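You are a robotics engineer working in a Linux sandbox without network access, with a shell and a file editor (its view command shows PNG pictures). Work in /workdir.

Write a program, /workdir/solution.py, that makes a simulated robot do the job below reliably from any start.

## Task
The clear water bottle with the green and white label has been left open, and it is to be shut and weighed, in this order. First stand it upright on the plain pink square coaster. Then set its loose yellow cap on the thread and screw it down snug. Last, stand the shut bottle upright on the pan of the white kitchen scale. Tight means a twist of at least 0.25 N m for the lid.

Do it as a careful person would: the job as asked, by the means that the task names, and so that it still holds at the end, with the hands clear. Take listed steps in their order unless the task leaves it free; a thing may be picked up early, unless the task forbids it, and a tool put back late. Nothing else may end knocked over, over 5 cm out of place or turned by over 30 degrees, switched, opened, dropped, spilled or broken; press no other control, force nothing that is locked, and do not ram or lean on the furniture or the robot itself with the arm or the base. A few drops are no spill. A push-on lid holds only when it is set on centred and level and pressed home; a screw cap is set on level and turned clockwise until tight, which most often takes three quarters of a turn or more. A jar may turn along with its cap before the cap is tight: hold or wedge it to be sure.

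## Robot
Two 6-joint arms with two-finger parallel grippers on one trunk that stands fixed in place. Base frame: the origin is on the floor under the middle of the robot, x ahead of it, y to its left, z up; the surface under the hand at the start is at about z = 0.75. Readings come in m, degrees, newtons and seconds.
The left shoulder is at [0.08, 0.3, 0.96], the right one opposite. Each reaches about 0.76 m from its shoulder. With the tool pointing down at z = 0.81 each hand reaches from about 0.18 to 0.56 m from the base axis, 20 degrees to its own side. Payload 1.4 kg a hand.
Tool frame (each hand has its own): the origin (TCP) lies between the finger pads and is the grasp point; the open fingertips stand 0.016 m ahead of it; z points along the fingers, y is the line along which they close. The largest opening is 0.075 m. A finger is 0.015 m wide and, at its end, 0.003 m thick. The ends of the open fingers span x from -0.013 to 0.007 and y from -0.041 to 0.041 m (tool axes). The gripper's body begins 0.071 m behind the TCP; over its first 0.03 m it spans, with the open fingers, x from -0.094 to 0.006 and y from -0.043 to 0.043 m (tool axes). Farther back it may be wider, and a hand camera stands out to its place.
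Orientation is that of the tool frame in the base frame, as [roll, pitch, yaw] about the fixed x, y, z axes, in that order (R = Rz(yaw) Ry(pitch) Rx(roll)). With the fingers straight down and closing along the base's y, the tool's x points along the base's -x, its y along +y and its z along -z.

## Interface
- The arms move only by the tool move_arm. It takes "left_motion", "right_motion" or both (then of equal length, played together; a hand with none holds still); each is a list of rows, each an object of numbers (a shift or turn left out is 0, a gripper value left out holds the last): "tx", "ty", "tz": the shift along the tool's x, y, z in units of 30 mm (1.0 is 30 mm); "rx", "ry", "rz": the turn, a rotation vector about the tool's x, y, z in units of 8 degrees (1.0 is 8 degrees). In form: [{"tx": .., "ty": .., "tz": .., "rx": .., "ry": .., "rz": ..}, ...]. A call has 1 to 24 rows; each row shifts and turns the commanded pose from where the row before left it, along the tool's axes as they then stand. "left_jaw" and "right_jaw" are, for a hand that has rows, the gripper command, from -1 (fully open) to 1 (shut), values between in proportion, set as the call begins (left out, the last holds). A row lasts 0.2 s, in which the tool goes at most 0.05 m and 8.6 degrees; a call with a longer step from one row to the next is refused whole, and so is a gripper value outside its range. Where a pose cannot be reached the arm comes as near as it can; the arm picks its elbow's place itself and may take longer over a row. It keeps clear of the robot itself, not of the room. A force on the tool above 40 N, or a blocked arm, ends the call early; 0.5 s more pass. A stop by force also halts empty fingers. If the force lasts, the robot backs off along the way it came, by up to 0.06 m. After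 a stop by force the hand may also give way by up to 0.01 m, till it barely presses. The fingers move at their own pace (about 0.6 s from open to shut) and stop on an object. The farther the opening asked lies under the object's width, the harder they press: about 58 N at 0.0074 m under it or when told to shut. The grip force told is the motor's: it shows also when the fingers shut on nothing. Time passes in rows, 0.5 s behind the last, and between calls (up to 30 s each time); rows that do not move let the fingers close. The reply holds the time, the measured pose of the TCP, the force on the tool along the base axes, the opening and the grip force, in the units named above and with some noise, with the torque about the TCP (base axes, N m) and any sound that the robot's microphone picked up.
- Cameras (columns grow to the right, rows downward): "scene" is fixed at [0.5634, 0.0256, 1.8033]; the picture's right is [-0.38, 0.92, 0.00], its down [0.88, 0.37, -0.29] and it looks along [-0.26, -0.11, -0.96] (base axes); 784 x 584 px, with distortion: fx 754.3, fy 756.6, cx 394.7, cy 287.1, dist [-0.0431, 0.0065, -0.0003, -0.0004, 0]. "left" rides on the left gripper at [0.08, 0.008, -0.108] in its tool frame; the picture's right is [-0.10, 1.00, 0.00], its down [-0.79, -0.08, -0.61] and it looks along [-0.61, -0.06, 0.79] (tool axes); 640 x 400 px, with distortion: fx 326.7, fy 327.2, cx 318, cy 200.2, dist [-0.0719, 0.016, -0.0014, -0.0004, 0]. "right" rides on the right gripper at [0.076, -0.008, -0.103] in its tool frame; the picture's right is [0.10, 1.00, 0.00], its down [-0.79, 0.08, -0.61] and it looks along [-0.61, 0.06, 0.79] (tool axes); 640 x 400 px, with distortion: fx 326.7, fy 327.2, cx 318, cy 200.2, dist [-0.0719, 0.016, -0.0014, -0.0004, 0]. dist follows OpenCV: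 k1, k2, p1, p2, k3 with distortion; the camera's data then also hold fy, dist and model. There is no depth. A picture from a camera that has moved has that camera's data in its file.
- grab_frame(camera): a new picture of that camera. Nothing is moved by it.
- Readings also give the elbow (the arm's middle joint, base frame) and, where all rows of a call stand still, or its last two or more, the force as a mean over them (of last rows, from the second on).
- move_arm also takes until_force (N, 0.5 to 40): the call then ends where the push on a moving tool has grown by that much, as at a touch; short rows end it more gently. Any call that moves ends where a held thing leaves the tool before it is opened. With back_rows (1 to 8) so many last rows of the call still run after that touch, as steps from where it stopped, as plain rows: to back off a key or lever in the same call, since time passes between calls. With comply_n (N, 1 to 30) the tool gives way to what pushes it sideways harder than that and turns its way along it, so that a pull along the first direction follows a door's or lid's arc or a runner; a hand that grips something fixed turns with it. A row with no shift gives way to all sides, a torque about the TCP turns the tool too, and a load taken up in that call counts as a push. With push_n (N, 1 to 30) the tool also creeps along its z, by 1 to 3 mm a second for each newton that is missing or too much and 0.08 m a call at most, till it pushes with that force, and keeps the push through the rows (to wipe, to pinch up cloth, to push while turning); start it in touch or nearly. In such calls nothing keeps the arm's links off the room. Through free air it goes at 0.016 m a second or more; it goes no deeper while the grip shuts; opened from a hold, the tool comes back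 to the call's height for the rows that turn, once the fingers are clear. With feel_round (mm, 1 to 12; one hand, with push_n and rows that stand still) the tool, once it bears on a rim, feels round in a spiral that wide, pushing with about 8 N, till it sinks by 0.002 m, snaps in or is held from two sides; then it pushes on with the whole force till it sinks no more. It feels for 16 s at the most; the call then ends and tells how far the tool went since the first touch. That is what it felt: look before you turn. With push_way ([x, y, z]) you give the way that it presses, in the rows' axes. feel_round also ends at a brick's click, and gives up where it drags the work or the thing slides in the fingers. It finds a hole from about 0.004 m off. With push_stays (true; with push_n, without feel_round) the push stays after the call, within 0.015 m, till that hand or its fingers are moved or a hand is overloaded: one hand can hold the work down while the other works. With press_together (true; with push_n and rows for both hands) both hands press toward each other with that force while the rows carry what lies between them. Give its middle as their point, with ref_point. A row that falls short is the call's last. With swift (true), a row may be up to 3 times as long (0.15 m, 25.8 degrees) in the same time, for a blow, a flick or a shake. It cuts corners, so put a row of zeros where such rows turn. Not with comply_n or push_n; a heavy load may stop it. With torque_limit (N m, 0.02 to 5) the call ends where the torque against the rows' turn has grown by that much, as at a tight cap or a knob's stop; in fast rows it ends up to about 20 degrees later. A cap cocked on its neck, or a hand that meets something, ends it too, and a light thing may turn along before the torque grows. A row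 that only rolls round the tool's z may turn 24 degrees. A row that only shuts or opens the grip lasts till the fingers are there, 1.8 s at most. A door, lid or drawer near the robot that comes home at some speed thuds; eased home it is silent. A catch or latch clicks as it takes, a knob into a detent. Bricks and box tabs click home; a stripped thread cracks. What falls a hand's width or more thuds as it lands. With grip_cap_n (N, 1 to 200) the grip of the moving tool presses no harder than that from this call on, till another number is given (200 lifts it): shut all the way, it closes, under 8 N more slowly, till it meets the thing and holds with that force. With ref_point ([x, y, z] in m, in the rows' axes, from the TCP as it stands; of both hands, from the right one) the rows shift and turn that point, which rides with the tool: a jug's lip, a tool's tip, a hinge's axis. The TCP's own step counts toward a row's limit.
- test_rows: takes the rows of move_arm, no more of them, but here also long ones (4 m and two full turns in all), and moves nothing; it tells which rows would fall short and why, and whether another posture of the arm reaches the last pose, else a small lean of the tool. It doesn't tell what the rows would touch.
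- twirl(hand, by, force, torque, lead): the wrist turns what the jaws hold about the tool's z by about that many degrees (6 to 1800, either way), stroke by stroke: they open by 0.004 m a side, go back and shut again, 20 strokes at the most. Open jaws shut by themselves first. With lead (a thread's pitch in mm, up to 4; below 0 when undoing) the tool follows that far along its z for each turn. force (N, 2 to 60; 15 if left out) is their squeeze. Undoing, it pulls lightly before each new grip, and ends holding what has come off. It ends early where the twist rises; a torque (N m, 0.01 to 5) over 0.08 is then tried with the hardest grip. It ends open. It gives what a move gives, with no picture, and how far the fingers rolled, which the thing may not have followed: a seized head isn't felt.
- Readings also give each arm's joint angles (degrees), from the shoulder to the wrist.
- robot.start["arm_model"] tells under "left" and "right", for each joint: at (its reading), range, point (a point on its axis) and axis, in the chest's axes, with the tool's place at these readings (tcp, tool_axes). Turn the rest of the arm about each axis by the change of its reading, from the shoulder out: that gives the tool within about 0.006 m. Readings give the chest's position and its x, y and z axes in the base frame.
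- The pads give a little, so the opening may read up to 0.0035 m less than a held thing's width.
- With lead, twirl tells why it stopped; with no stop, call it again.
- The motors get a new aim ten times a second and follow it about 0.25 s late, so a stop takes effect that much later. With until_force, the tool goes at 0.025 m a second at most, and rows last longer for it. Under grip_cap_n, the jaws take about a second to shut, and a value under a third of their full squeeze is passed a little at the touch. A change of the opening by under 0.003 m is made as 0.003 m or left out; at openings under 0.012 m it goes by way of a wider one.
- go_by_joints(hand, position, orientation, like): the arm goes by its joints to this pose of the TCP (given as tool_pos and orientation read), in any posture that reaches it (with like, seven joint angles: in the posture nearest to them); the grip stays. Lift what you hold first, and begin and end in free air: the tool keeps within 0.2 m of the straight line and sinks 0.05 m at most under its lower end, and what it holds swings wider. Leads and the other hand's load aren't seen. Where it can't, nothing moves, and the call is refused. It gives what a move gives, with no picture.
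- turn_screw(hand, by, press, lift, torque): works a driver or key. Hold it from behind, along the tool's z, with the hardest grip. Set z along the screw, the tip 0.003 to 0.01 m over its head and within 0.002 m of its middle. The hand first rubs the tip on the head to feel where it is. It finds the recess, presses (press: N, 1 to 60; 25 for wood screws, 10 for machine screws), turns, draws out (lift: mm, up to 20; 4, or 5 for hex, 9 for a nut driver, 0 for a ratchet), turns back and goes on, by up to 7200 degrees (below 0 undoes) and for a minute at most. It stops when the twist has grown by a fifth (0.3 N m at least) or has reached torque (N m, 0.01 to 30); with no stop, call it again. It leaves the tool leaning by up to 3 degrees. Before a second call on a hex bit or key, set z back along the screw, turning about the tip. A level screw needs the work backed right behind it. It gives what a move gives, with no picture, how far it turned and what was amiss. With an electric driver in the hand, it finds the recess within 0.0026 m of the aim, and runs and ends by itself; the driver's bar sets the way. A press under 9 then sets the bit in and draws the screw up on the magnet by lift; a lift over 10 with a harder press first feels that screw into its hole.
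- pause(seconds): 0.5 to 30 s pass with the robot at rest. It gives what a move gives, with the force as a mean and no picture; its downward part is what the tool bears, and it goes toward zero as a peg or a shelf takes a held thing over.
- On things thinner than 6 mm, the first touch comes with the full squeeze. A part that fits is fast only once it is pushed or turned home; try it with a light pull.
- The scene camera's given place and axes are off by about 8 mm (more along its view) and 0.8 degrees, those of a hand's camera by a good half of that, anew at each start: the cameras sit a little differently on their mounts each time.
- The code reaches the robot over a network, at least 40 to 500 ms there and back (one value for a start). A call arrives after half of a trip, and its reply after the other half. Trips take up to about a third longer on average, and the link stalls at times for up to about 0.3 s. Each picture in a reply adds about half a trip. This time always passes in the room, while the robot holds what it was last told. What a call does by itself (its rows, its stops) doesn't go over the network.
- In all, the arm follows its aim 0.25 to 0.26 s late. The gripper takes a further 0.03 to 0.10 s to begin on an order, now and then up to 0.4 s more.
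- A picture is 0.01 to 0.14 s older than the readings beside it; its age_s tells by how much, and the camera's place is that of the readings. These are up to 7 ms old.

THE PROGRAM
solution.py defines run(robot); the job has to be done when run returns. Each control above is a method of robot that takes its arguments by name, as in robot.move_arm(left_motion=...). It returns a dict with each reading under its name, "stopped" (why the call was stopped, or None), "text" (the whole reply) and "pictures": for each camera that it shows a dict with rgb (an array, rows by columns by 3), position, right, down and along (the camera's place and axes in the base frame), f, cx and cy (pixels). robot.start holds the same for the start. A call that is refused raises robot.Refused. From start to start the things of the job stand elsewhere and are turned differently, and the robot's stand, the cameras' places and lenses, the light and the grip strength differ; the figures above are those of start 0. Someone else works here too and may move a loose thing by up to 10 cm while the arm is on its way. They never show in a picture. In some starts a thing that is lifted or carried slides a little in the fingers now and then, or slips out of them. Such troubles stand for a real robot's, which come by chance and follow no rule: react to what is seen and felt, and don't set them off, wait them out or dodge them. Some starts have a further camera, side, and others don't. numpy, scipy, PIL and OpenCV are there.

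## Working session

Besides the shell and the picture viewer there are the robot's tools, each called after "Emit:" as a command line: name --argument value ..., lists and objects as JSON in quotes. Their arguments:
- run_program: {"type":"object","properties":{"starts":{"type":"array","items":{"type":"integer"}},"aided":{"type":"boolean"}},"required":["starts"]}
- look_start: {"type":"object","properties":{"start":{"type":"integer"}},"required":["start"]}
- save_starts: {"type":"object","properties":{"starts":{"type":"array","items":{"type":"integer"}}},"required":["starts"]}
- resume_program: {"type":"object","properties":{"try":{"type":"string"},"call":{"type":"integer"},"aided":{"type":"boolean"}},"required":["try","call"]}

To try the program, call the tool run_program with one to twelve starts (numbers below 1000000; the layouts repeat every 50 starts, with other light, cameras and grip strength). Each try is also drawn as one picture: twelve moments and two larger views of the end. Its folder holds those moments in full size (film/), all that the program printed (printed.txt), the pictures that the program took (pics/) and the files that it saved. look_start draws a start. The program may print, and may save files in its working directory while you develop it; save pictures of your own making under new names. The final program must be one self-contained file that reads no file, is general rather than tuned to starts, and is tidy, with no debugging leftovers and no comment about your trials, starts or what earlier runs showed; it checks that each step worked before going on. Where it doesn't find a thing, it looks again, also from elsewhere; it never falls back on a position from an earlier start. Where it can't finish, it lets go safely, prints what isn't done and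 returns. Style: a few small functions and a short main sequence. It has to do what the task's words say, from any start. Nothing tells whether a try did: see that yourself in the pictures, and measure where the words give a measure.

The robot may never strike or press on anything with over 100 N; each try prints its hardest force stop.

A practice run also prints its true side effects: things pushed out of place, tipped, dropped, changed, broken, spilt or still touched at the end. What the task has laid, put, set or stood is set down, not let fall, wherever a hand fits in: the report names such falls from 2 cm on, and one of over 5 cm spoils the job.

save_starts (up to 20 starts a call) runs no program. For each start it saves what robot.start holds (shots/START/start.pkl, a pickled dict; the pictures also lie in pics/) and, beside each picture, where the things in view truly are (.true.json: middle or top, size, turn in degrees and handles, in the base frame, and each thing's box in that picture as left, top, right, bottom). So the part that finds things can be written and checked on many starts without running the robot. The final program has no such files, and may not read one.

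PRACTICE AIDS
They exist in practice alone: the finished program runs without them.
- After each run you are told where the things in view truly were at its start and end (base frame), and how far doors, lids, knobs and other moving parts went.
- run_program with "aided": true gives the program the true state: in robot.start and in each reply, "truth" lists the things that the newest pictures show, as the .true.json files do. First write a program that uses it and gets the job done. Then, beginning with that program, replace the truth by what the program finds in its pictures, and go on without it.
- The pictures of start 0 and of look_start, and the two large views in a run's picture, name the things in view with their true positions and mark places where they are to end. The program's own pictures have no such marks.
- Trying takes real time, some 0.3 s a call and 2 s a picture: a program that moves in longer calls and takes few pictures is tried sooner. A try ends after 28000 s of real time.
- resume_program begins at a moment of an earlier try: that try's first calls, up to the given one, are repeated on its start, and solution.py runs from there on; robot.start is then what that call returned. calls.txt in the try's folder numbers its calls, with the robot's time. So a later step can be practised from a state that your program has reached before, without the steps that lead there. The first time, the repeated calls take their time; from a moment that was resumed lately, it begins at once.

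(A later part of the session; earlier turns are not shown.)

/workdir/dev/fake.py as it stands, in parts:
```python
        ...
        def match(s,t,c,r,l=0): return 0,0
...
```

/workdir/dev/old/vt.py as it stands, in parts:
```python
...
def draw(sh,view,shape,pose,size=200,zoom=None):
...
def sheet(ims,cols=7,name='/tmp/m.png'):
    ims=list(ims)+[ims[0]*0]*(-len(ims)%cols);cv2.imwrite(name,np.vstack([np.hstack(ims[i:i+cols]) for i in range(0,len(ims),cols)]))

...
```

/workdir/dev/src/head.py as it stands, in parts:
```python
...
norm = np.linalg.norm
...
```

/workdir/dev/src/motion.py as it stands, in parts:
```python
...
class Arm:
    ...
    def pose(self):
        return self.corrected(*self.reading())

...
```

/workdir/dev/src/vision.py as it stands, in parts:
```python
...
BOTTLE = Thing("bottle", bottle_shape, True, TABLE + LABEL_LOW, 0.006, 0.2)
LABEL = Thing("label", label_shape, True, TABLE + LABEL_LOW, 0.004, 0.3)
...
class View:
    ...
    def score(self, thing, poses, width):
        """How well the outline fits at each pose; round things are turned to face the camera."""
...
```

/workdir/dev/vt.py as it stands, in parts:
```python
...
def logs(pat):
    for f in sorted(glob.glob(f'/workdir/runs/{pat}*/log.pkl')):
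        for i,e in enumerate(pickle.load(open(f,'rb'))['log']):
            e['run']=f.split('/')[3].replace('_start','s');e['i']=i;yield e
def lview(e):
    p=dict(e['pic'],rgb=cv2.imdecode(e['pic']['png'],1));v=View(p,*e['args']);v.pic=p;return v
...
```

```bash
cd /workdir/dev; cat src/debug.py src/draw.py; cat rep.py pick.py last.sh vt.py; ls /workdir; ls /workdir/tries 2>/dev/null | tail -20
```

```text
import pickle,sys,traceback
np.set_printoptions(precision=1,suppress=True,linewidth=200)
LOG=[];IMS=[];STATE={'T':{}};MOVES=[]
NAMES={'mouth':'water bottle','cap at the fingers':'lid','cap':'lid','cap on the bottle':'lid','cap in the hand':'lid','bottle':'water bottle','label':'water bottle','neck':'water bottle','coaster':'pink pulp coaster','scale':'kitchen scale pan'}
def true_offset(arm):
    T=STATE['T']
    if 'lid' in T and 'water bottle' in T: return turn([0,0,-np.radians(arm.heading())])@(np.array(T['water bottle']['centre'])+.0925*UP-T['lid']['centre'])*1e3,T['lid']['tilt'],T['water bottle']['tilt']
def _wrap():
    vi,vm,snd,run0=View.__init__,View.match,Arm.send,run
    def init(self,picture,*a):
        vi(self,picture,*a);self.pic=picture;self.args=a;self.cam=STATE.get('cam','')
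    def match(self,thing,centre,reach,lean):
        s,pose=vm(self,thing,centre,reach,lean);T=STATE['T'];t=T.get(NAMES.get(thing.name));fn=sys._getframe(1)
        while fn.f_code.co_name in('find','sight','match'): fn=fn.f_back
        err=''
        if t:
            c=np.array(t.get('centre') or t['top'],float)+UP*{'bottle':-.045,'label':-.045,'neck':.0925,'mouth':.0945}.get(thing.name,0);err=f"err{(pose[:3]-c)*1e3} tilt {t.get('tilt')}"
        print(f"{len(LOG):3d} {self.cam[:2]} {fn.f_code.co_name} {thing.name} {s:.2f} d{(pose[:3]-centre)*1e3} lean{np.degrees(pose[4:])} {err}")
        pic=dict(self.pic);pic['png']=cv2.imencode('.png',pic.pop('rgb'))[1]
        LOG.append(dict(pic=pic,args=self.args,cam=self.cam,fn=fn.f_code.co_name,thing=thing.name,centre=centre,reach=reach,lean=lean,score=s,pose=pose,T=dict(T),rd=STATE.get('rd')))
        IMS.append(draw(self,thing,pose,f"{len(LOG)-1} {self.cam[:2]} {thing.name} {s:.2f}",160))
        return s,pose
    def send(self,rows,**o):
        try: snd(self,rows,**o)
        finally:
            STATE['rd']={k:v for k,v in self.readings.items() if k not in('pictures','arm_model','truth')}
            for t in self.readings.get('truth',[]): STATE['T'][t['name']]=t
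            qm=None
            MOVES.append(dict(side=self.side,q=self.q,qm=qm,lead=self.lead,load=self.load,J=self.forward(self.q)[2],rd=STATE['rd'],o=o,T=dict(STATE['T']),fn=[f.name for f in traceback.extract_stack()[-6:-1]]))
            if self.load or o or MOVES[-1]['fn'][-2]=='swing': print('    ',self.side[0],'t%.0f'%self.readings['time_s'],'lag',(self.pose()[0]-self.aim()[0])*1e3,np.degrees(rotvec(self.pose()[1]@self.aim()[1].T)),'gap %.1f'%(self.read('finger_gap')*1e3),'tz',self.read('torque')[2],[(n[:3],STATE['T'][n]['centre'][2],STATE['T'][n].get('tilt'),STATE['T'][n].get('yaw')) for n in('water bottle','lid') if n in STATE['T']])
            extra=[l for l in self.readings['text'].split('\n') if any(w in l.lower() for w in('sound','heard','thud','click','crack','short'))]
            if extra: print('TEXT',extra)
    class Proxy:
        def __init__(s,r): s.r=r
        def __getattr__(s,n): return getattr(s.r,n)
        def grab_frame(s,camera):
            d=s.r.grab_frame(camera=camera);STATE['cam']=camera
            for t in d.get('truth',[]): STATE['T'][t['name']]=t
            return d
    def run1(robot):
        for t in robot.start.get('truth',[]): STATE['T'][t['name']]=t
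        try: run0(Proxy(robot))
        except Exception: print(traceback.format_exc()[-700:])
        pickle.dump(dict(log=LOG,moves=MOVES),open('log.pkl','wb'));sheet(IMS,10,'fits.png');print(' '*TAIL+'.')
    View.__init__,View.match,Arm.send=init,match,send
    return run1
TAIL=2100
run=_wrap()
RETRIES=3
def true_miss(target):
    T=STATE['T'];t=T.get(NAMES[target.name])
    if t and 'water bottle' in T: return (np.array(t.get('centre') or t['top'])-T['water bottle']['centre'])[:2]*1e3


def draw(view,thing,pose,text='',size=200):
    p=view.pic;K=np.array([[p['f'],0,p['cx']],[0,p['fy'],p['cy']],[0,0,1]])
    im=cv2.undistort(p['rgb'],K,np.array(p['dist'],float))[...,::-1].copy()
    ray=pose[:3]-view.position;yaw=pose[3] if not thing.is_round else np.arctan2(-ray[1],-ray[0])
    up=upward(pose);side=np.cross(up,[np.cos(yaw),np.sin(yaw),0]);F=view.project@np.c_[np.cross(side,up),side,up,ray]
    G=thing.shape(2*norm(ray)/view.focal,-ray[2]/norm(ray))
    pr=lambda X:(lambda y:y[:,:2]/y[:,2:])(np.c_[X,np.ones(len(X))]@F.T)
    a,b=pr(np.vstack([g[1] for g in G])),pr(np.vstack([g[2] for g in G]))
    c=(b.min(0)+b.max(0))/2;z=size/(np.ptp(b,axis=0).max()*1.5+6);f=-1 if im.shape[0]==400 else 1
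    M=np.array([[f*z,0,size/2-f*z*c[0]],[0,f*z,size/2-f*z*c[1]]]);o=cv2.warpAffine(im,M,(size,size))
    for P,col in((a,(255,0,0)),(b,(0,0,255))):
        for q in P@M[:,:2].T+M[:,2]:
            if np.isfinite(q).all() and np.abs(q).max()<1e4: cv2.circle(o,tuple(int(round(x*8)) for x in q),8,col,-1,cv2.LINE_AA,3)
    cv2.putText(o,text,(2,12),0,.4,(0,0,0),3);cv2.putText(o,text,(2,12),0,.4,(255,255,255),1)
    return o
def sheet(ims,cols=7,name='/tmp/m.png'):
    ims=list(ims)+[ims[0]*0]*(-len(ims)%cols);cv2.imwrite(name,np.vstack([np.hstack(ims[i:i+cols]) for i in range(0,len(ims),cols)]))
"""rep.py prefix... : short report of runs"""
import sys,glob,re,pickle,numpy as np
np.set_printoptions(precision=1,suppress=True,linewidth=200)
for pre in sys.argv[1:]:
  for d in sorted(glob.glob(f'/workdir/runs/{pre}*')):
    t=open(d+'/printed.txt').read();t=re.sub(r' +',' ',t).replace('[ ','[').replace(' ]',']').replace('np.float64','')
    L=t.split('\n');print('==',d.split('/')[-1])
    n=0;last=''
    for l in L:
        m=re.match(r' ?(\d+) (le|ri|sc|si) ',l)
        if m: n=m.group(1);last=l
        if l.startswith(('Trouble','Not done','Traceback','  File','TEXT')) or 'Error' in l: print(f'  @{n}',l[:170]);
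        elif l.startswith(('MISS','PLAN','SLIDE','NOTE')): print(f'  @{n}',re.sub(r'(\.\d)\d+',r'\1',l)[:120])
    off=[l for l in L if l.startswith('OFFSET')];print('  offsets',len(off),[l[l.index('both')+5:].replace('true (array(','T').replace(', ',' ') for l in off[-2:]],'regrips',sum(l.startswith('REGRIP') for l in L))
    try: D=pickle.load(open(d+'/log.pkl','rb'))
    except Exception as e: print('no log');continue
    M=D['moves'];sw=[m for m in M if m['fn'][-2]=='swing' and m['rd']['left_finger_gap']<.04]
    print('  tz',' '.join('%d'%round(m['rd']['left_torque'][2]*100) for m in sw))
    print('  max tilt',max([m['T'].get('water bottle',{}).get('tilt') or 0 for m in M]),'lid',max([m['T'].get('lid',{}).get('tilt') or 0 for m in M]),'time',M[-1]['rd']['time_s'])
    lo={}
    for e in D['log']:
        k=e['fn'][:6]+':'+e['thing'].replace('cap on the bottle','top').replace('cap in the hand','skirt')[:5];lo[k]=min(lo.get(k,9),e['score'])
    print('  low',' '.join(f'{k}={v*100:.0f}' for k,v in lo.items() if v<.42))
"""pick.py run:i,j,k ... : pictures of log entries (half size) with the fit drawn"""
import sys;sys.path.insert(0,'/workdir/dev')
from vt import *
def full(e,pose=None,z=.66):
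    v=lview(e);thing=THINGS[e['thing']];pose=e['pose'] if pose is None else pose;p=v.pic
    K=np.array([[p['f'],0,p['cx']],[0,p['fy'],p['cy']],[0,0,1]]);im=cv2.undistort(p['rgb'],K,np.array(p['dist'],float))[...,::-1].copy()
    ray=pose[:3]-v.position;yaw=pose[3] if not thing.is_round else np.arctan2(-ray[1],-ray[0])
    up=upward(pose);side=np.cross(up,[np.cos(yaw),np.sin(yaw),0]);F=v.project@np.c_[np.cross(side,up),side,up,ray]
    for g in thing.shape(2*norm(ray)/v.focal,-ray[2]/norm(ray)):
        y=np.c_[g[1],np.ones(len(g[1]))]@F.T
        for q in y[:,:2]/y[:,2:]:
            if np.abs(q).max()<1e4: cv2.circle(im,tuple(int(x) for x in q.round()),2,(255,0,0),-1)
    im=im[::-1,::-1].copy() if im.shape[0]==400 else cv2.resize(im,(640,400))
    im=cv2.resize(im,None,fx=z,fy=z,interpolation=cv2.INTER_AREA);cv2.putText(im,f"{e['run']} {e['i']} {e['cam'][:1]} {e['score']:.2f}",(4,14),0,.5,(0,255,0),2);return im
if __name__=='__main__':
    ims=[]
    for a in sys.argv[1:]:
        r,ii=a.split(':');L=list(logs(r.replace('s','_start')+'/..' if 0 else r.replace('s','_start')));L=[e for e in L if e['run']==r]
        ims+=[full(L[int(i)]) for i in ii.split(',')]
    sheet(ims,3)
cd /workdir; d=$(ls -d runs/$1* | tail -1); sed 's/  */ /g; s/\[ /[/g; s/ \]/]/g; s/np.float64//g' $d/printed.txt | cut -c1-${2:-190}
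from data import *
import time,sys
exec(open('/workdir/dev/src/head.py').read()+open('/workdir/dev/src/vision.py').read()+open('/workdir/dev/src/draw.py').read())
NAMES={CAP:'lid',BOTTLE:'water bottle',LABEL:'water bottle',COASTER:'pink pulp coaster',SCALE:'kitchen scale pan'}
def true(sh,k):
    n=NAMES[k]
    return np.r_[sh['T'][n]['top' if k is SCALE else 'centre'][:2],k.height] if n in sh['T'] else None
def view(sh):
    p=sh['pic'];v=View(p,np.array(p['position']),np.array([p['right'],p['down'],p['along']]));v.pic=p;return v
THINGS={t.name:t for t in (MOUTH,CAP_NEAR,BOTTLE,LABEL,RING,CAP,CAP_TOP,CAP_SKIRT,COASTER,SCALE,FINGERS)}
def logs(pat):
    for f in sorted(glob.glob(f'/workdir/runs/{pat}*/log.pkl')):
        for i,e in enumerate(pickle.load(open(f,'rb'))['log']):
            e['run']=f.split('/')[3].replace('_start','s');e['i']=i;yield e
def lview(e):
    p=dict(e['pic'],rgb=cv2.imdecode(e['pic']['png'],1));v=View(p,*e['args']);v.pic=p;return v
_SH={}
def hview(sh):
    """hand view with fingertip shift; also TCP"""
    k=sh['start'],sh['cam'];ax=lambda p:np.array([p['right'],p['down'],p['along']])
    if k not in _SH:
        d=pickle.load(open(f'/workdir/shots/{k[0]}/start.pkl','rb'));p=d['pictures'][k[1]]
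        R=Rotation.from_euler('xyz',d[k[1]+'_orientation'],degrees=True).as_matrix();m=(np.array(p['position'])-d[k[1]+'_tool_pos'])@R;A=ax(p)@R
        s,pose=View(p,m,A).match(FINGERS,np.zeros(3),.018,0);_SH[k]=m,A,m-pose[:3],s
    m,A,lens,s=_SH[k];p=sh['pic'];R=ax(p).T@A;tcp=p['position']-R@m
    v=View(p,tcp+R@lens,ax(p));v.pic=p;v.tcp=tcp;return v
exec(open('/workdir/dev/src/motion.py').read())
class Fake:
    def __init__(s,n): s.start=pickle.load(open(f'/workdir/shots/{n}/start.pkl','rb'))
def arm_of(n,side):
    r=Fake(n);return Arm(r,side,dict(r.start))
__pycache__
dev
pics
runs
shots
solution.py
start0
summ.py
```

```bash
cd /workdir/dev; ls ../runs | tail -8; python3 rep.py 025; bash last.sh 025_start32 150 | grep -v '^ [lr] t' | tail -45
```

```text
022_start32
022_start6
023_start6
024_start6
025_start13
025_start22
025_start32
025_start6
== 025_start13
  @4 MISS [-120.2 -47.6] [-122. -45.]
  @22 MISS [1.6 -1.2] [0. 1.]
  @23 PLAN 74.7 -6.9 30 60
  @69 Trouble: the label is not where it was expected
  @71 MISS [-1.6 -1.4] [0. 1.]
  @72 PLAN 74.5 -6.9 30 60
  @91 MISS [56.4 -247.7] [56. -244.]
  @112 MISS [1.9 -3.8] [3. -3.]
  offsets 9 ['[0. 0. -27.3] T[1.  0.1 -28.5]) 1 0)', '[-1.5 -0.3 -16.7] T[0.  0.  -18.5]) 1 0)'] regrips 10
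  tz 9 12 7 12 12 12 12 10 8 11 9 8 11 9 11 8 9 13 10 8 10 13 7 12 26 47
  max tilt 1 lid 5 time 317.4
  low bottle:mouth=8 face_b:bottl=29 grasp_:bottl=22 grasp_:label=24 follow:coast=26 shut_b:bottl=39 shut_b:top=15 cap_to:neck=41 cap_to:bottl=40 bottle:cap=6 follow:scale=28
== 025_start22
  @4 MISS [-168.6 206.9] [-169. 210.]
  @26 MISS [-1. -0.8] [0. -1.]
  @27 PLAN 59.4 5.5 30 50.0
  @45 Trouble: the neck is not where it was expected
  @47 MISS [-1.1 -0.9] [0. -1.]
  @48 PLAN 59.4 5.5 30 50.0
  @83 MISS [141. -432.3] [140. -434.]
  @110 MISS [4.1 -2.8] [4. -2.]
  offsets 5 ['[-0.1 0. -25.7] T[-1.1 -0.9 -26.5]) 0 0)', '[0. -0.9 -13.8] T[0.  0.  -14.5]) 0 0)'] regrips 9
  tz 9 12 6 9 11 11 12 16 9 12 11 13 12 13 11 12 13 14 10 7 16 1 9 9 23 38 41 56
  max tilt 2 lid 5 time 349.9
  low bottle:mouth=6 face_b:bottl=34 grasp_:bottl=31 follow:coast=24 shut_b:bottl=40 shut_b:top=17 seat_c:neck=34 cap_to:neck=17 bottle:cap=1 follow:scale=37
== 025_start32
  @4 MISS [-133.4 73.8] [-136. 73.]
  @23 MISS [-1.7 2.2] [-3. -1.]
  @24 PLAN 28.5 -21.5 55 54.9
  @28 Trouble: the bottle is not where it was expected
  offsets 0 [] regrips 0
  tz 
  max tilt 1 lid 0 time 108.8
  low bottle:mouth=9 face_b:bottl=37 grasp_:bottl=19 follow:coast=24 shut_b:bottl=25 shut_b:top=28
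== 025_start6
  @4 MISS [-294.2 153.7] [-301. 156.]
  @28 MISS [-2. 1.] [-3. 1.]
  @29 PLAN 46.1 -5.0 30 60
  @62 MISS [80.2 -373.] [83. -375.]
  @89 MISS [18.5 15.8] [16. 17.]
  offsets 3 ['[-0.1 0.1 -27.5] T[0.9 1.1 -27.5]) 1 0)', '[0.4 0.1 -13.5] T[-0.2 2.  -13.5]) 1 1)'] regrips 7
  tz 10 9 12 15 10 10 13 10 12 12 9 14 8 12 11 12 13 12 7 10 12 13 11 9 22 43 53
  max tilt 5 lid 5 time 249.6
  low bottle:mouth=21 face_b:bottl=35 grasp_:bottl=23 grasp_:label=33 follow:coast=26 shut_b:bottl=40 shut_b:top=17 cap_to:bottl=34 bottle:cap=10 follow:scale=11
 9 ri grasp_bottle label 0.63 d[-1.8 -0.2 -1.6] lean[-1.1 -0.1] err[-10.8 13.4 -1.3] tilt 0
 10 ri label_in_hand label 0.65 d[-0.7 1.1 8.6] lean[-2.8 -0.8] err[-8.2 14.2 -1.1] tilt 0
 11 ri label_in_hand label 0.66 d[-0.6 0.7 8.3] lean[-2.6 -0.3] err[-6.9 13.2 2.4] tilt 0
 12 sc bottle_from_above mouth 0.42 d[5.5 10. 0.] lean[0. 0.] err[-1.5 23.2 -2.6] tilt 0
 13 sc follow coaster 0.46 d[0.1 4. 0.] lean[0. 0.] err[0.9 28.4 1.] tilt 0
WAY [-132.7 73.3] shift [5.5 10.] true [-135. 72.]
 14 ri label_in_hand label 0.64 d[0. 1.3 10.2] lean[-3. -1.] err[-7.6 13.4 3.3] tilt 0
 15 sc bottle_from_above mouth 0.50 d[2. -0.5 -0.] lean[0. 0.] err[-0.2 22.9 -1.7] tilt 0
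 16 sc follow coaster 0.24 d[4.5 -8. 0.] lean[0. 0.] err[5.3 16.5 1.] tilt 0
 17 sc follow coaster 0.28 d[19.4 -9. 0.] lean[0. 0.] err[20.2 15.4 1.] tilt 0
WAY [-38. 20.6] shift [7.5 9.5] true [-39. 19.]
 18 ri label_in_hand label 0.63 d[-0.7 0.2 8.9] lean[-2.5 -2.] err[-8.9 12.5 2.6] tilt 0
 19 sc bottle_from_above mouth 0.46 d[1.5 -0.3 -0.] lean[0. 0.] err[0. 21.6 -2.4] tilt 0
 20 sc follow coaster 0.40 d[0.1 -1.1 0.] lean[0. 0.] err[0.9 23.4 1.] tilt 0
WAY [-1.2 1.8] shift [8.9 9.1] true [-2. -1.]
 21 ri label_in_hand label 0.64 d[-1. -0.2 8.4] lean[-2.2 -1.3] err[-9.2 12.1 2.1] tilt 0
 22 sc follow coaster 0.52 d[-1.6 2.4 0.] lean[0. 0.] err[-0.8 26.9 1.] tilt 0
 23 sc bottle_from_above mouth 0.40 d[1.7 -2.2 0.] lean[0. 0.] err[-0.5 21.3 0.5] tilt 0
MISS [-1.7 2.2] [-3. -1.]
 24 le shut_bottle bottle 0.25 d[16.8 -42.9 -6.5] lean[8. -2.9] err[16.3 -21.6 -6.] tilt 0
PLAN 28.533643781940814 -21.53598991670126 55 54.99999999999999
 25 le shut_bottle cap on the bottle 0.28 d[-7.3 3.5 4.5] lean[1.7 -0.5] err[-41.3 -255.4 211.5] tilt 0
 26 ri face_bottle bottle 0.37 d[0. -5.6 -14.1] lean[3.5 2.3] err[-0.4 15.7 -13.6] tilt 0
 27 ri face_bottle bottle 0.53 d[-12.2 -7.1 13.2] lean[-2.6 -1.6] err[-0.3 17.1 13.7] tilt 0
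 28 ri grasp_bottle bottle 0.19 d[17.8 10.1 -38.1] lean[-0.1 -5.1] err[9.3 22.7 -37.6] tilt 0
Trouble: the bottle is not where it was expected
Proxy(robot))
 ~~~~^^^^^^^^^^^^^^
 File "solution.py", line 802, in run
 let_go(job)
 ~~~~~~^^^^^
 File "solution.py", line 777, in let_go
 back_off(arm)
 ~~~~~~~~^^^^^
 File "solution.py", line 610, in back_off
 arm.move(arm.pose()[0] + 0.06 * away, speed=0.05)
 ~~~~~~~~^^^^^^^^^^^^^^^^^^^^^^^^^^^^^^^^^^^^^^^^^
 File "solution.py", line 365, in move
 self.play(self.line(p, self.aim()[1] if R is None else R, speed))
 ~~~~~~~~~^^^^^^^^^^^^^^^^^^^^^^^^^^^^^^^^^^^^^^^^^^^^^
 File "solution.py", line 336, in line
 raise Trouble(f"the {self.side} hand does not reach {p.round(2)}")
<run_path>.Trouble: the right hand does not reach [0.4 -0.2 0.8]

 .
```

```bash
cd /workdir/dev; python3 pick.py 025s32:24,25,27,28 025s13:68,69 025s22:44,45,43
```

```text
(no output)
```

View /tmp/m.png

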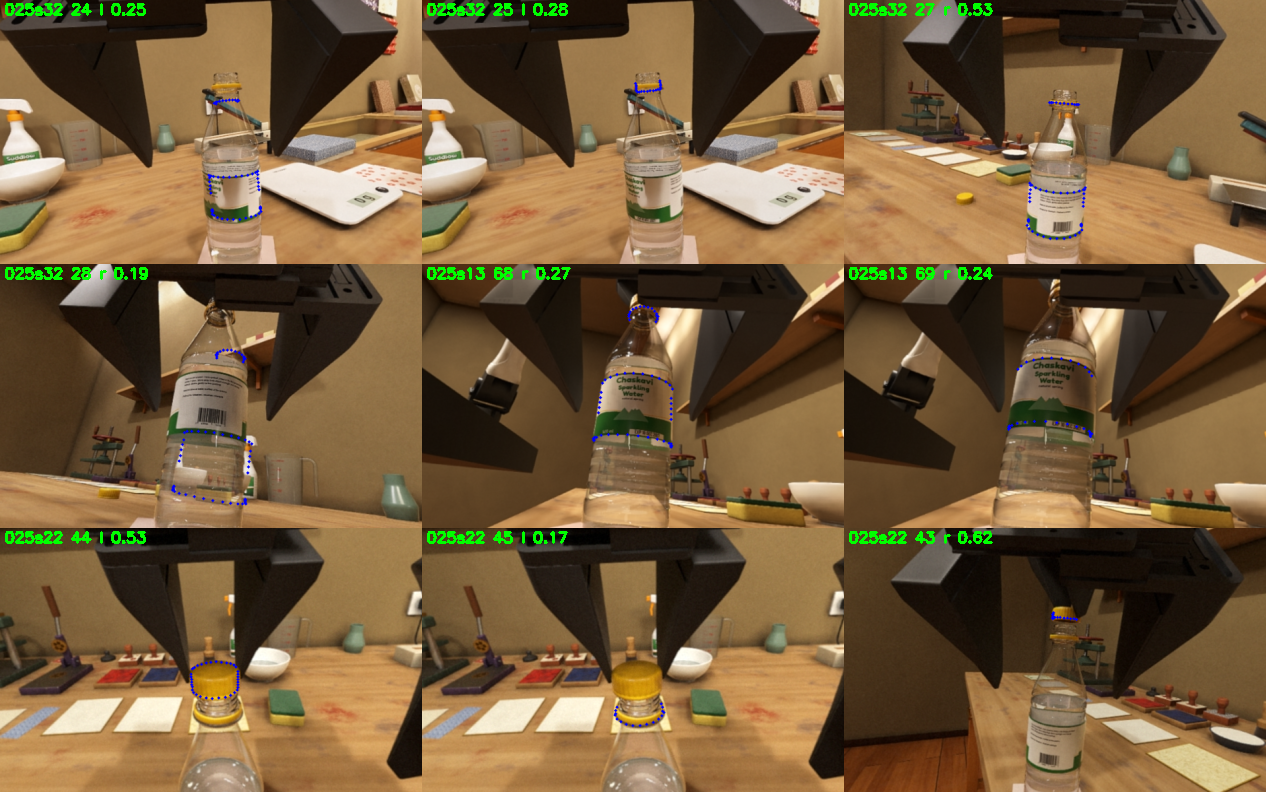

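```bash
cd /workdir/dev; cat > /tmp/a.py <<'E'
import sys;sys.path.insert(0,'/workdir/dev')
from vt import *
np.set_printoptions(precision=1,suppress=True,linewidth=200)
L=list(logs('025_start32'))
e=L[24];v=lview(e)
for reach,lean in (([.05,.05,.04],.14),([.08,.08,.04],.14),([.08,.08,.06],.2)):
    for k in range(2):
        s,p=v.match(BOTTLE,e['centre'],reach,lean);print(reach,lean,round(s,2),(p[:3]-e['centre'])*1e3,np.degrees(p[4:]))
e=L[28];v=lview(e)
for th in (BOTTLE,LABEL):
  for reach,lean in (([.03,.03,.04],.14),([.03,.03,.02],.1)):
    s,p=v.match(th,e['centre'],reach,lean);print(th.name,reach,lean,round(s,2),(p[:3]-e['centre'])*1e3,np.degrees(p[4:]))
for pre in ('02',):
  for e in logs(pre):
    if e['fn'] in('grasp_bottle','shut_bottle') and e['thing']=='bottle': print(e['run'],e['i'],e['fn'],round(e['score'],2),(e['pose'][:3]-e['centre'])*1e3,np.degrees(e['pose'][4:]))
E
python3 /tmp/a.py
```

```text
[0.05, 0.05, 0.04] 0.14 0.25 [ 12.9 -37.7  -6.5] [ 5.5 -8. ]
[0.05, 0.05, 0.04] 0.14 0.25 [ 18.6 -42.5  -8.4] [ 8.  -5.8]
[0.08, 0.08, 0.04] 0.14 0.25 [ 18.6 -42.5  -8.4] [ 8.  -5.8]
[0.08, 0.08, 0.04] 0.14 0.26 [ 13.  -37.7  -6.5] [ 5.5 -8. ]
[0.08, 0.08, 0.06] 0.2 0.27 [ 14.1 -36.7  -8.4] [  6.2 -11. ]
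[0.08, 0.08, 0.06] 0.2 0.26 [ 12.2 -36.4  -6.8] [ 6.5 -9.6]
bottle [0.03, 0.03, 0.04] 0.14 0.2 [ 17.2   9.6 -38.4] [ 0.2 -5.1]
bottle [0.03, 0.03, 0.02] 0.1 0.25 [-1.6  2.5  6.4] [-4.9 -5.1]
label [0.03, 0.03, 0.04] 0.14 0.6 [0.7 4.4 7.7] [-5.2 -4.1]
label [0.03, 0.03, 0.02] 0.1 0.63 [0.6 4.3 7.5] [-5.1 -4. ]
020s0 6 grasp_bottle 0.44 [-2.1 -2.7  2.4] [-0.6  0.4]
020s0 16 shut_bottle 0.4 [20.9  5.3  5.3] [-0.9 -1.4]
020s0 32 shut_bottle 0.39 [17.7 -4.1  0.7] [ 0.5 -0.5]
020s0 52 grasp_bottle 0.34 [ 3.1 -1.9  2.7] [-1.6 -0.8]
020s0 85 grasp_bottle 0.36 [ 0.9 -1.4  3. ] [-1.1 -1. ]
021s13 6 grasp_bottle 0.32 [-3.6 -0.4  1.2] [ 0.1 -0.6]
021s13 19 grasp_bottle 0.37 [-4.8 -1.  -1.4] [0.1 1.1]
021s13 32 grasp_bottle 0.33 [-5.2 -0.4 -2. ] [1.2 0.2]
021s13 51 grasp_bottle 0.37 [ 1.9 -6.8 -4.9] [-1.3  2.4]
021s13 63 grasp_bottle 0.36 [ 0.3  4.9 -2.2] [0.5 1.8]
021s13 77 grasp_bottle 0.35 [ 1.1 -2.2 -1.8] [0.2 1.6]
021s2 6 grasp_bottle 0.41 [ 3.3 -2.9  0.6] [-0.4  1.2]
021s2 20 grasp_bottle 0.3 [2.1 0.5 2.9] [1.4 3.4]
021s2 32 grasp_bottle 0.34 [5.2 5.4 1.8] [0.7 2. ]
021s22 6 grasp_bottle 0.41 [-4.2  6.3  1.7] [ 0.1 -2.1]
021s22 18 grasp_bottle 0.4 [-4.5  0.9  0.9] [ 1.2 -1.6]
021s22 28 grasp_bottle 0.39 [-2.7  2.5  1.7] [ 0.5 -1.5]
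021s27 6 grasp_bottle 0.41 [3.9 1.2 2. ] [-0.3  0.3]
021s27 21 grasp_bottle 0.4 [1.4 4.  2.1] [0.3 0.6]
021s27 29 grasp_bottle 0.39 [3.3 4.8 1.7] [0.5 0.7]
021s27 41 grasp_bottle 0.38 [2.8 7.  2.1] [0.2 0.2]
021s32 6 grasp_bottle 0.39 [-5.1  2.2  2.3] [-1.2 -0.4]
021s32 16 shut_bottle 0.57 [ -1.2 -21.4  -7. ] [1.7 1.1]
021s32 24 shut_bottle 0.43 [ -2.3 -30.4  -1.6] [-2.2  3. ]
021s4 6 grasp_bottle 0.46 [2.8 1.2 1.8] [-0.1  1.2]
021s4 14 grasp_bottle 0.48 [3.6 0.  1.1] [0.2 1. ]
021s4 24 shut_bottle 0.56 [-19.4  -5.6 -16.7] [2.2 0.8]
022s13 8 grasp_bottle 0.3 [-1.3 -2.6  2.3] [ 0.1 -0.7]
022s13 24 shut_bottle 0.42 [-0.9  3.5  6.3] [ 0. -0.]
022s13 45 grasp_bottle 0.32 [-2.1 -3.4  2.7] [-1.4 -4.6]
022s13 71 shut_bottle 0.4 [-8.   4.8  0.7] [ 0.8 -0.2]
022s13 75 grasp_bottle 0.27 [-1.2  9.5  8.7] [-1.7 -3.4]
022s13 90 grasp_bottle 0.32 [-1.4 -3.2  2.1] [-1.7 -3.9]
022s13 106 shut_bottle 0.38 [-8.1  4.2  1. ] [ 0.7 -0. ]
022s13 110 grasp_bottle 0.33 [ -0.  -10.7   0.1] [-1.3  0.6]
022s22 8 grasp_bottle 0.41 [-5.4  5.8  3.6] [ 0.2 -2.2]
022s22 28 shut_bottle 0.41 [-8.4  4.9 -7. ] [2.5 0.2]
022s22 53 grasp_bottle 0.42 [-2.4  0.8  1.1] [ 1.2 -1.2]
022s22 59 shut_bottle 0.4 [-1.6  5.  -1.2] [1.4 0.3]
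022s22 70 shut_bottle 0.4 [-0.4  5.7 -0.2] [1.3 0. ]
022s32 8 grasp_bottle 0.39 [-4.8  1.8  2.9] [-1.7 -0.4]
022s32 18 grasp_bottle 0.37 [-5.   2.6  2.3] [-1.4 -0.3]
022s32 35 shut_bottle 0.33 [  4.  -32.7   9.4] [-2.5  2.2]
022s32 45 shut_bottle 0.33 [  0.3 -27.6   1. ] [-1.6  0.6]
025s13 7 grasp_bottle 0.32 [-2.2 -3.3  2.2] [-0.  -0.9]
025s13 23 shut_bottle 0.41 [-1.3  3.9  6.7] [0. 0.]
025s13 68 grasp_bottle 0.27 [-4.3 -8.7 -1.1] [-0.2  1.3]
025s13 72 shut_bottle 0.39 [-8.3  4.6 -0.4] [ 0.8 -0.4]
025s13 76 grasp_bottle 0.22 [ -4.4 -14.7  -1.5] [-0.3  4.7]
025s13 94 grasp_bottle 0.3 [-3.1 -6.7  2. ] [-1.1 -0.3]
025s22 7 grasp_bottle 0.43 [-4.9  5.8  3.8] [ 0.2 -2.5]
025s22 27 shut_bottle 0.41 [-8.8  4.8 -7. ] [2.7 0.2]
025s22 48 shut_bottle 0.4 [-1.7  4.6 -1.3] [1.8 0.3]
025s22 69 grasp_bottle 0.31 [-2.6  4.5  4.1] [-1.7 -5.8]
025s22 86 grasp_bottle 0.39 [0.2 6.2 4.2] [-1.2 -5.9]
025s32 7 grasp_bottle 0.4 [-4.1  1.4  3.3] [-2.  -0.6]
025s32 24 shut_bottle 0.25 [ 16.8 -42.9  -6.5] [ 8.  -2.9]
025s32 28 grasp_bottle 0.19 [ 17.8  10.1 -38.1] [-0.1 -5.1]
025s6 7 grasp_bottle 0.41 [-2.3 -1.3  3. ] [-0.6 -0.8]
025s6 29 shut_bottle 0.4 [22.1  4.9  9.3] [-1.5 -3. ]
025s6 50 grasp_bottle 0.3 [-0.3  1.4  5.8] [-3.5 -3.8]
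025s6 65 grasp_bottle 0.23 [4.1 2.3 9. ] [-7.   1.3]
```

```bash
cd /workdir/dev; cat > /tmp/a.py <<'E'
import sys;sys.path.insert(0,'/workdir/dev')
from vt import *
import pick
np.set_printoptions(precision=2,suppress=True,linewidth=200)
L=list(logs('025_start32'))
e=L[24];v=lview(e)
ims=[]
def marks(v,thing,pose):
    out=[]
    w=2*norm(pose[:3]-v.position)/v.focal
    n=len(thing.shape(w,.5))
    for i in range(n):
        t=thing._replace(shape=lambda w,s,i=i:thing.shape(w,s)[i:i+1]);out.append(v.score(t,pose[None],w)[0])
    return np.array(out)
for c,r in (([0,0,0],.05),([-.02,-.02,0],.02),([-.01,-.03,0],.02),([-.02,-.03,0.01],.015)):
    s,p=v.match(BOTTLE,e['centre']+c,[r,r,.04],.14);print(round(s,2),(p[:3]-e['centre'])*1e3,np.degrees(p[4:]),marks(v,BOTTLE,p));ims.append(draw(v,BOTTLE,p,'%.2f'%s,400))
s,p=v.match(LABEL,e['centre'],[.05,.05,.04],.14);print(round(s,2),(p[:3]-e['centre'])*1e3,np.degrees(p[4:]),marks(v,BOTTLE,p));ims.append(draw(v,BOTTLE,p,'%.2f'%s,400))
print(v.position,e['centre'])
sheet(ims,3)
E
python3 /tmp/a.py
```

```text
0.25 [ 12.95 -37.69  -6.49] [ 5.51 -8.02] [0.39 0.54 0.18 0.34 0.18 0.18]
0.21 [ -0.01 -37.29   9.47] [-1.16  4.97] [0.39 0.04 0.29 0.17 0.52 0.53]
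0.24 [  4.76 -35.2    9.07] [-2.83  4.02] [0.47 0.09 0.36 0.09 0.53 0.55]
0.21 [-16.77 -32.77   8.42] [8.01 2.01] [0.09 0.09 0.34 0.21 0.52 0.45]
0.53 [  8.31 -33.31   1.03] [ 3.61 -1.88] [ 0.6   0.57  0.49 -0.14  0.17  0.32]
[ 0.28 -0.02  0.94] [ 0.47 -0.12  0.81]
```

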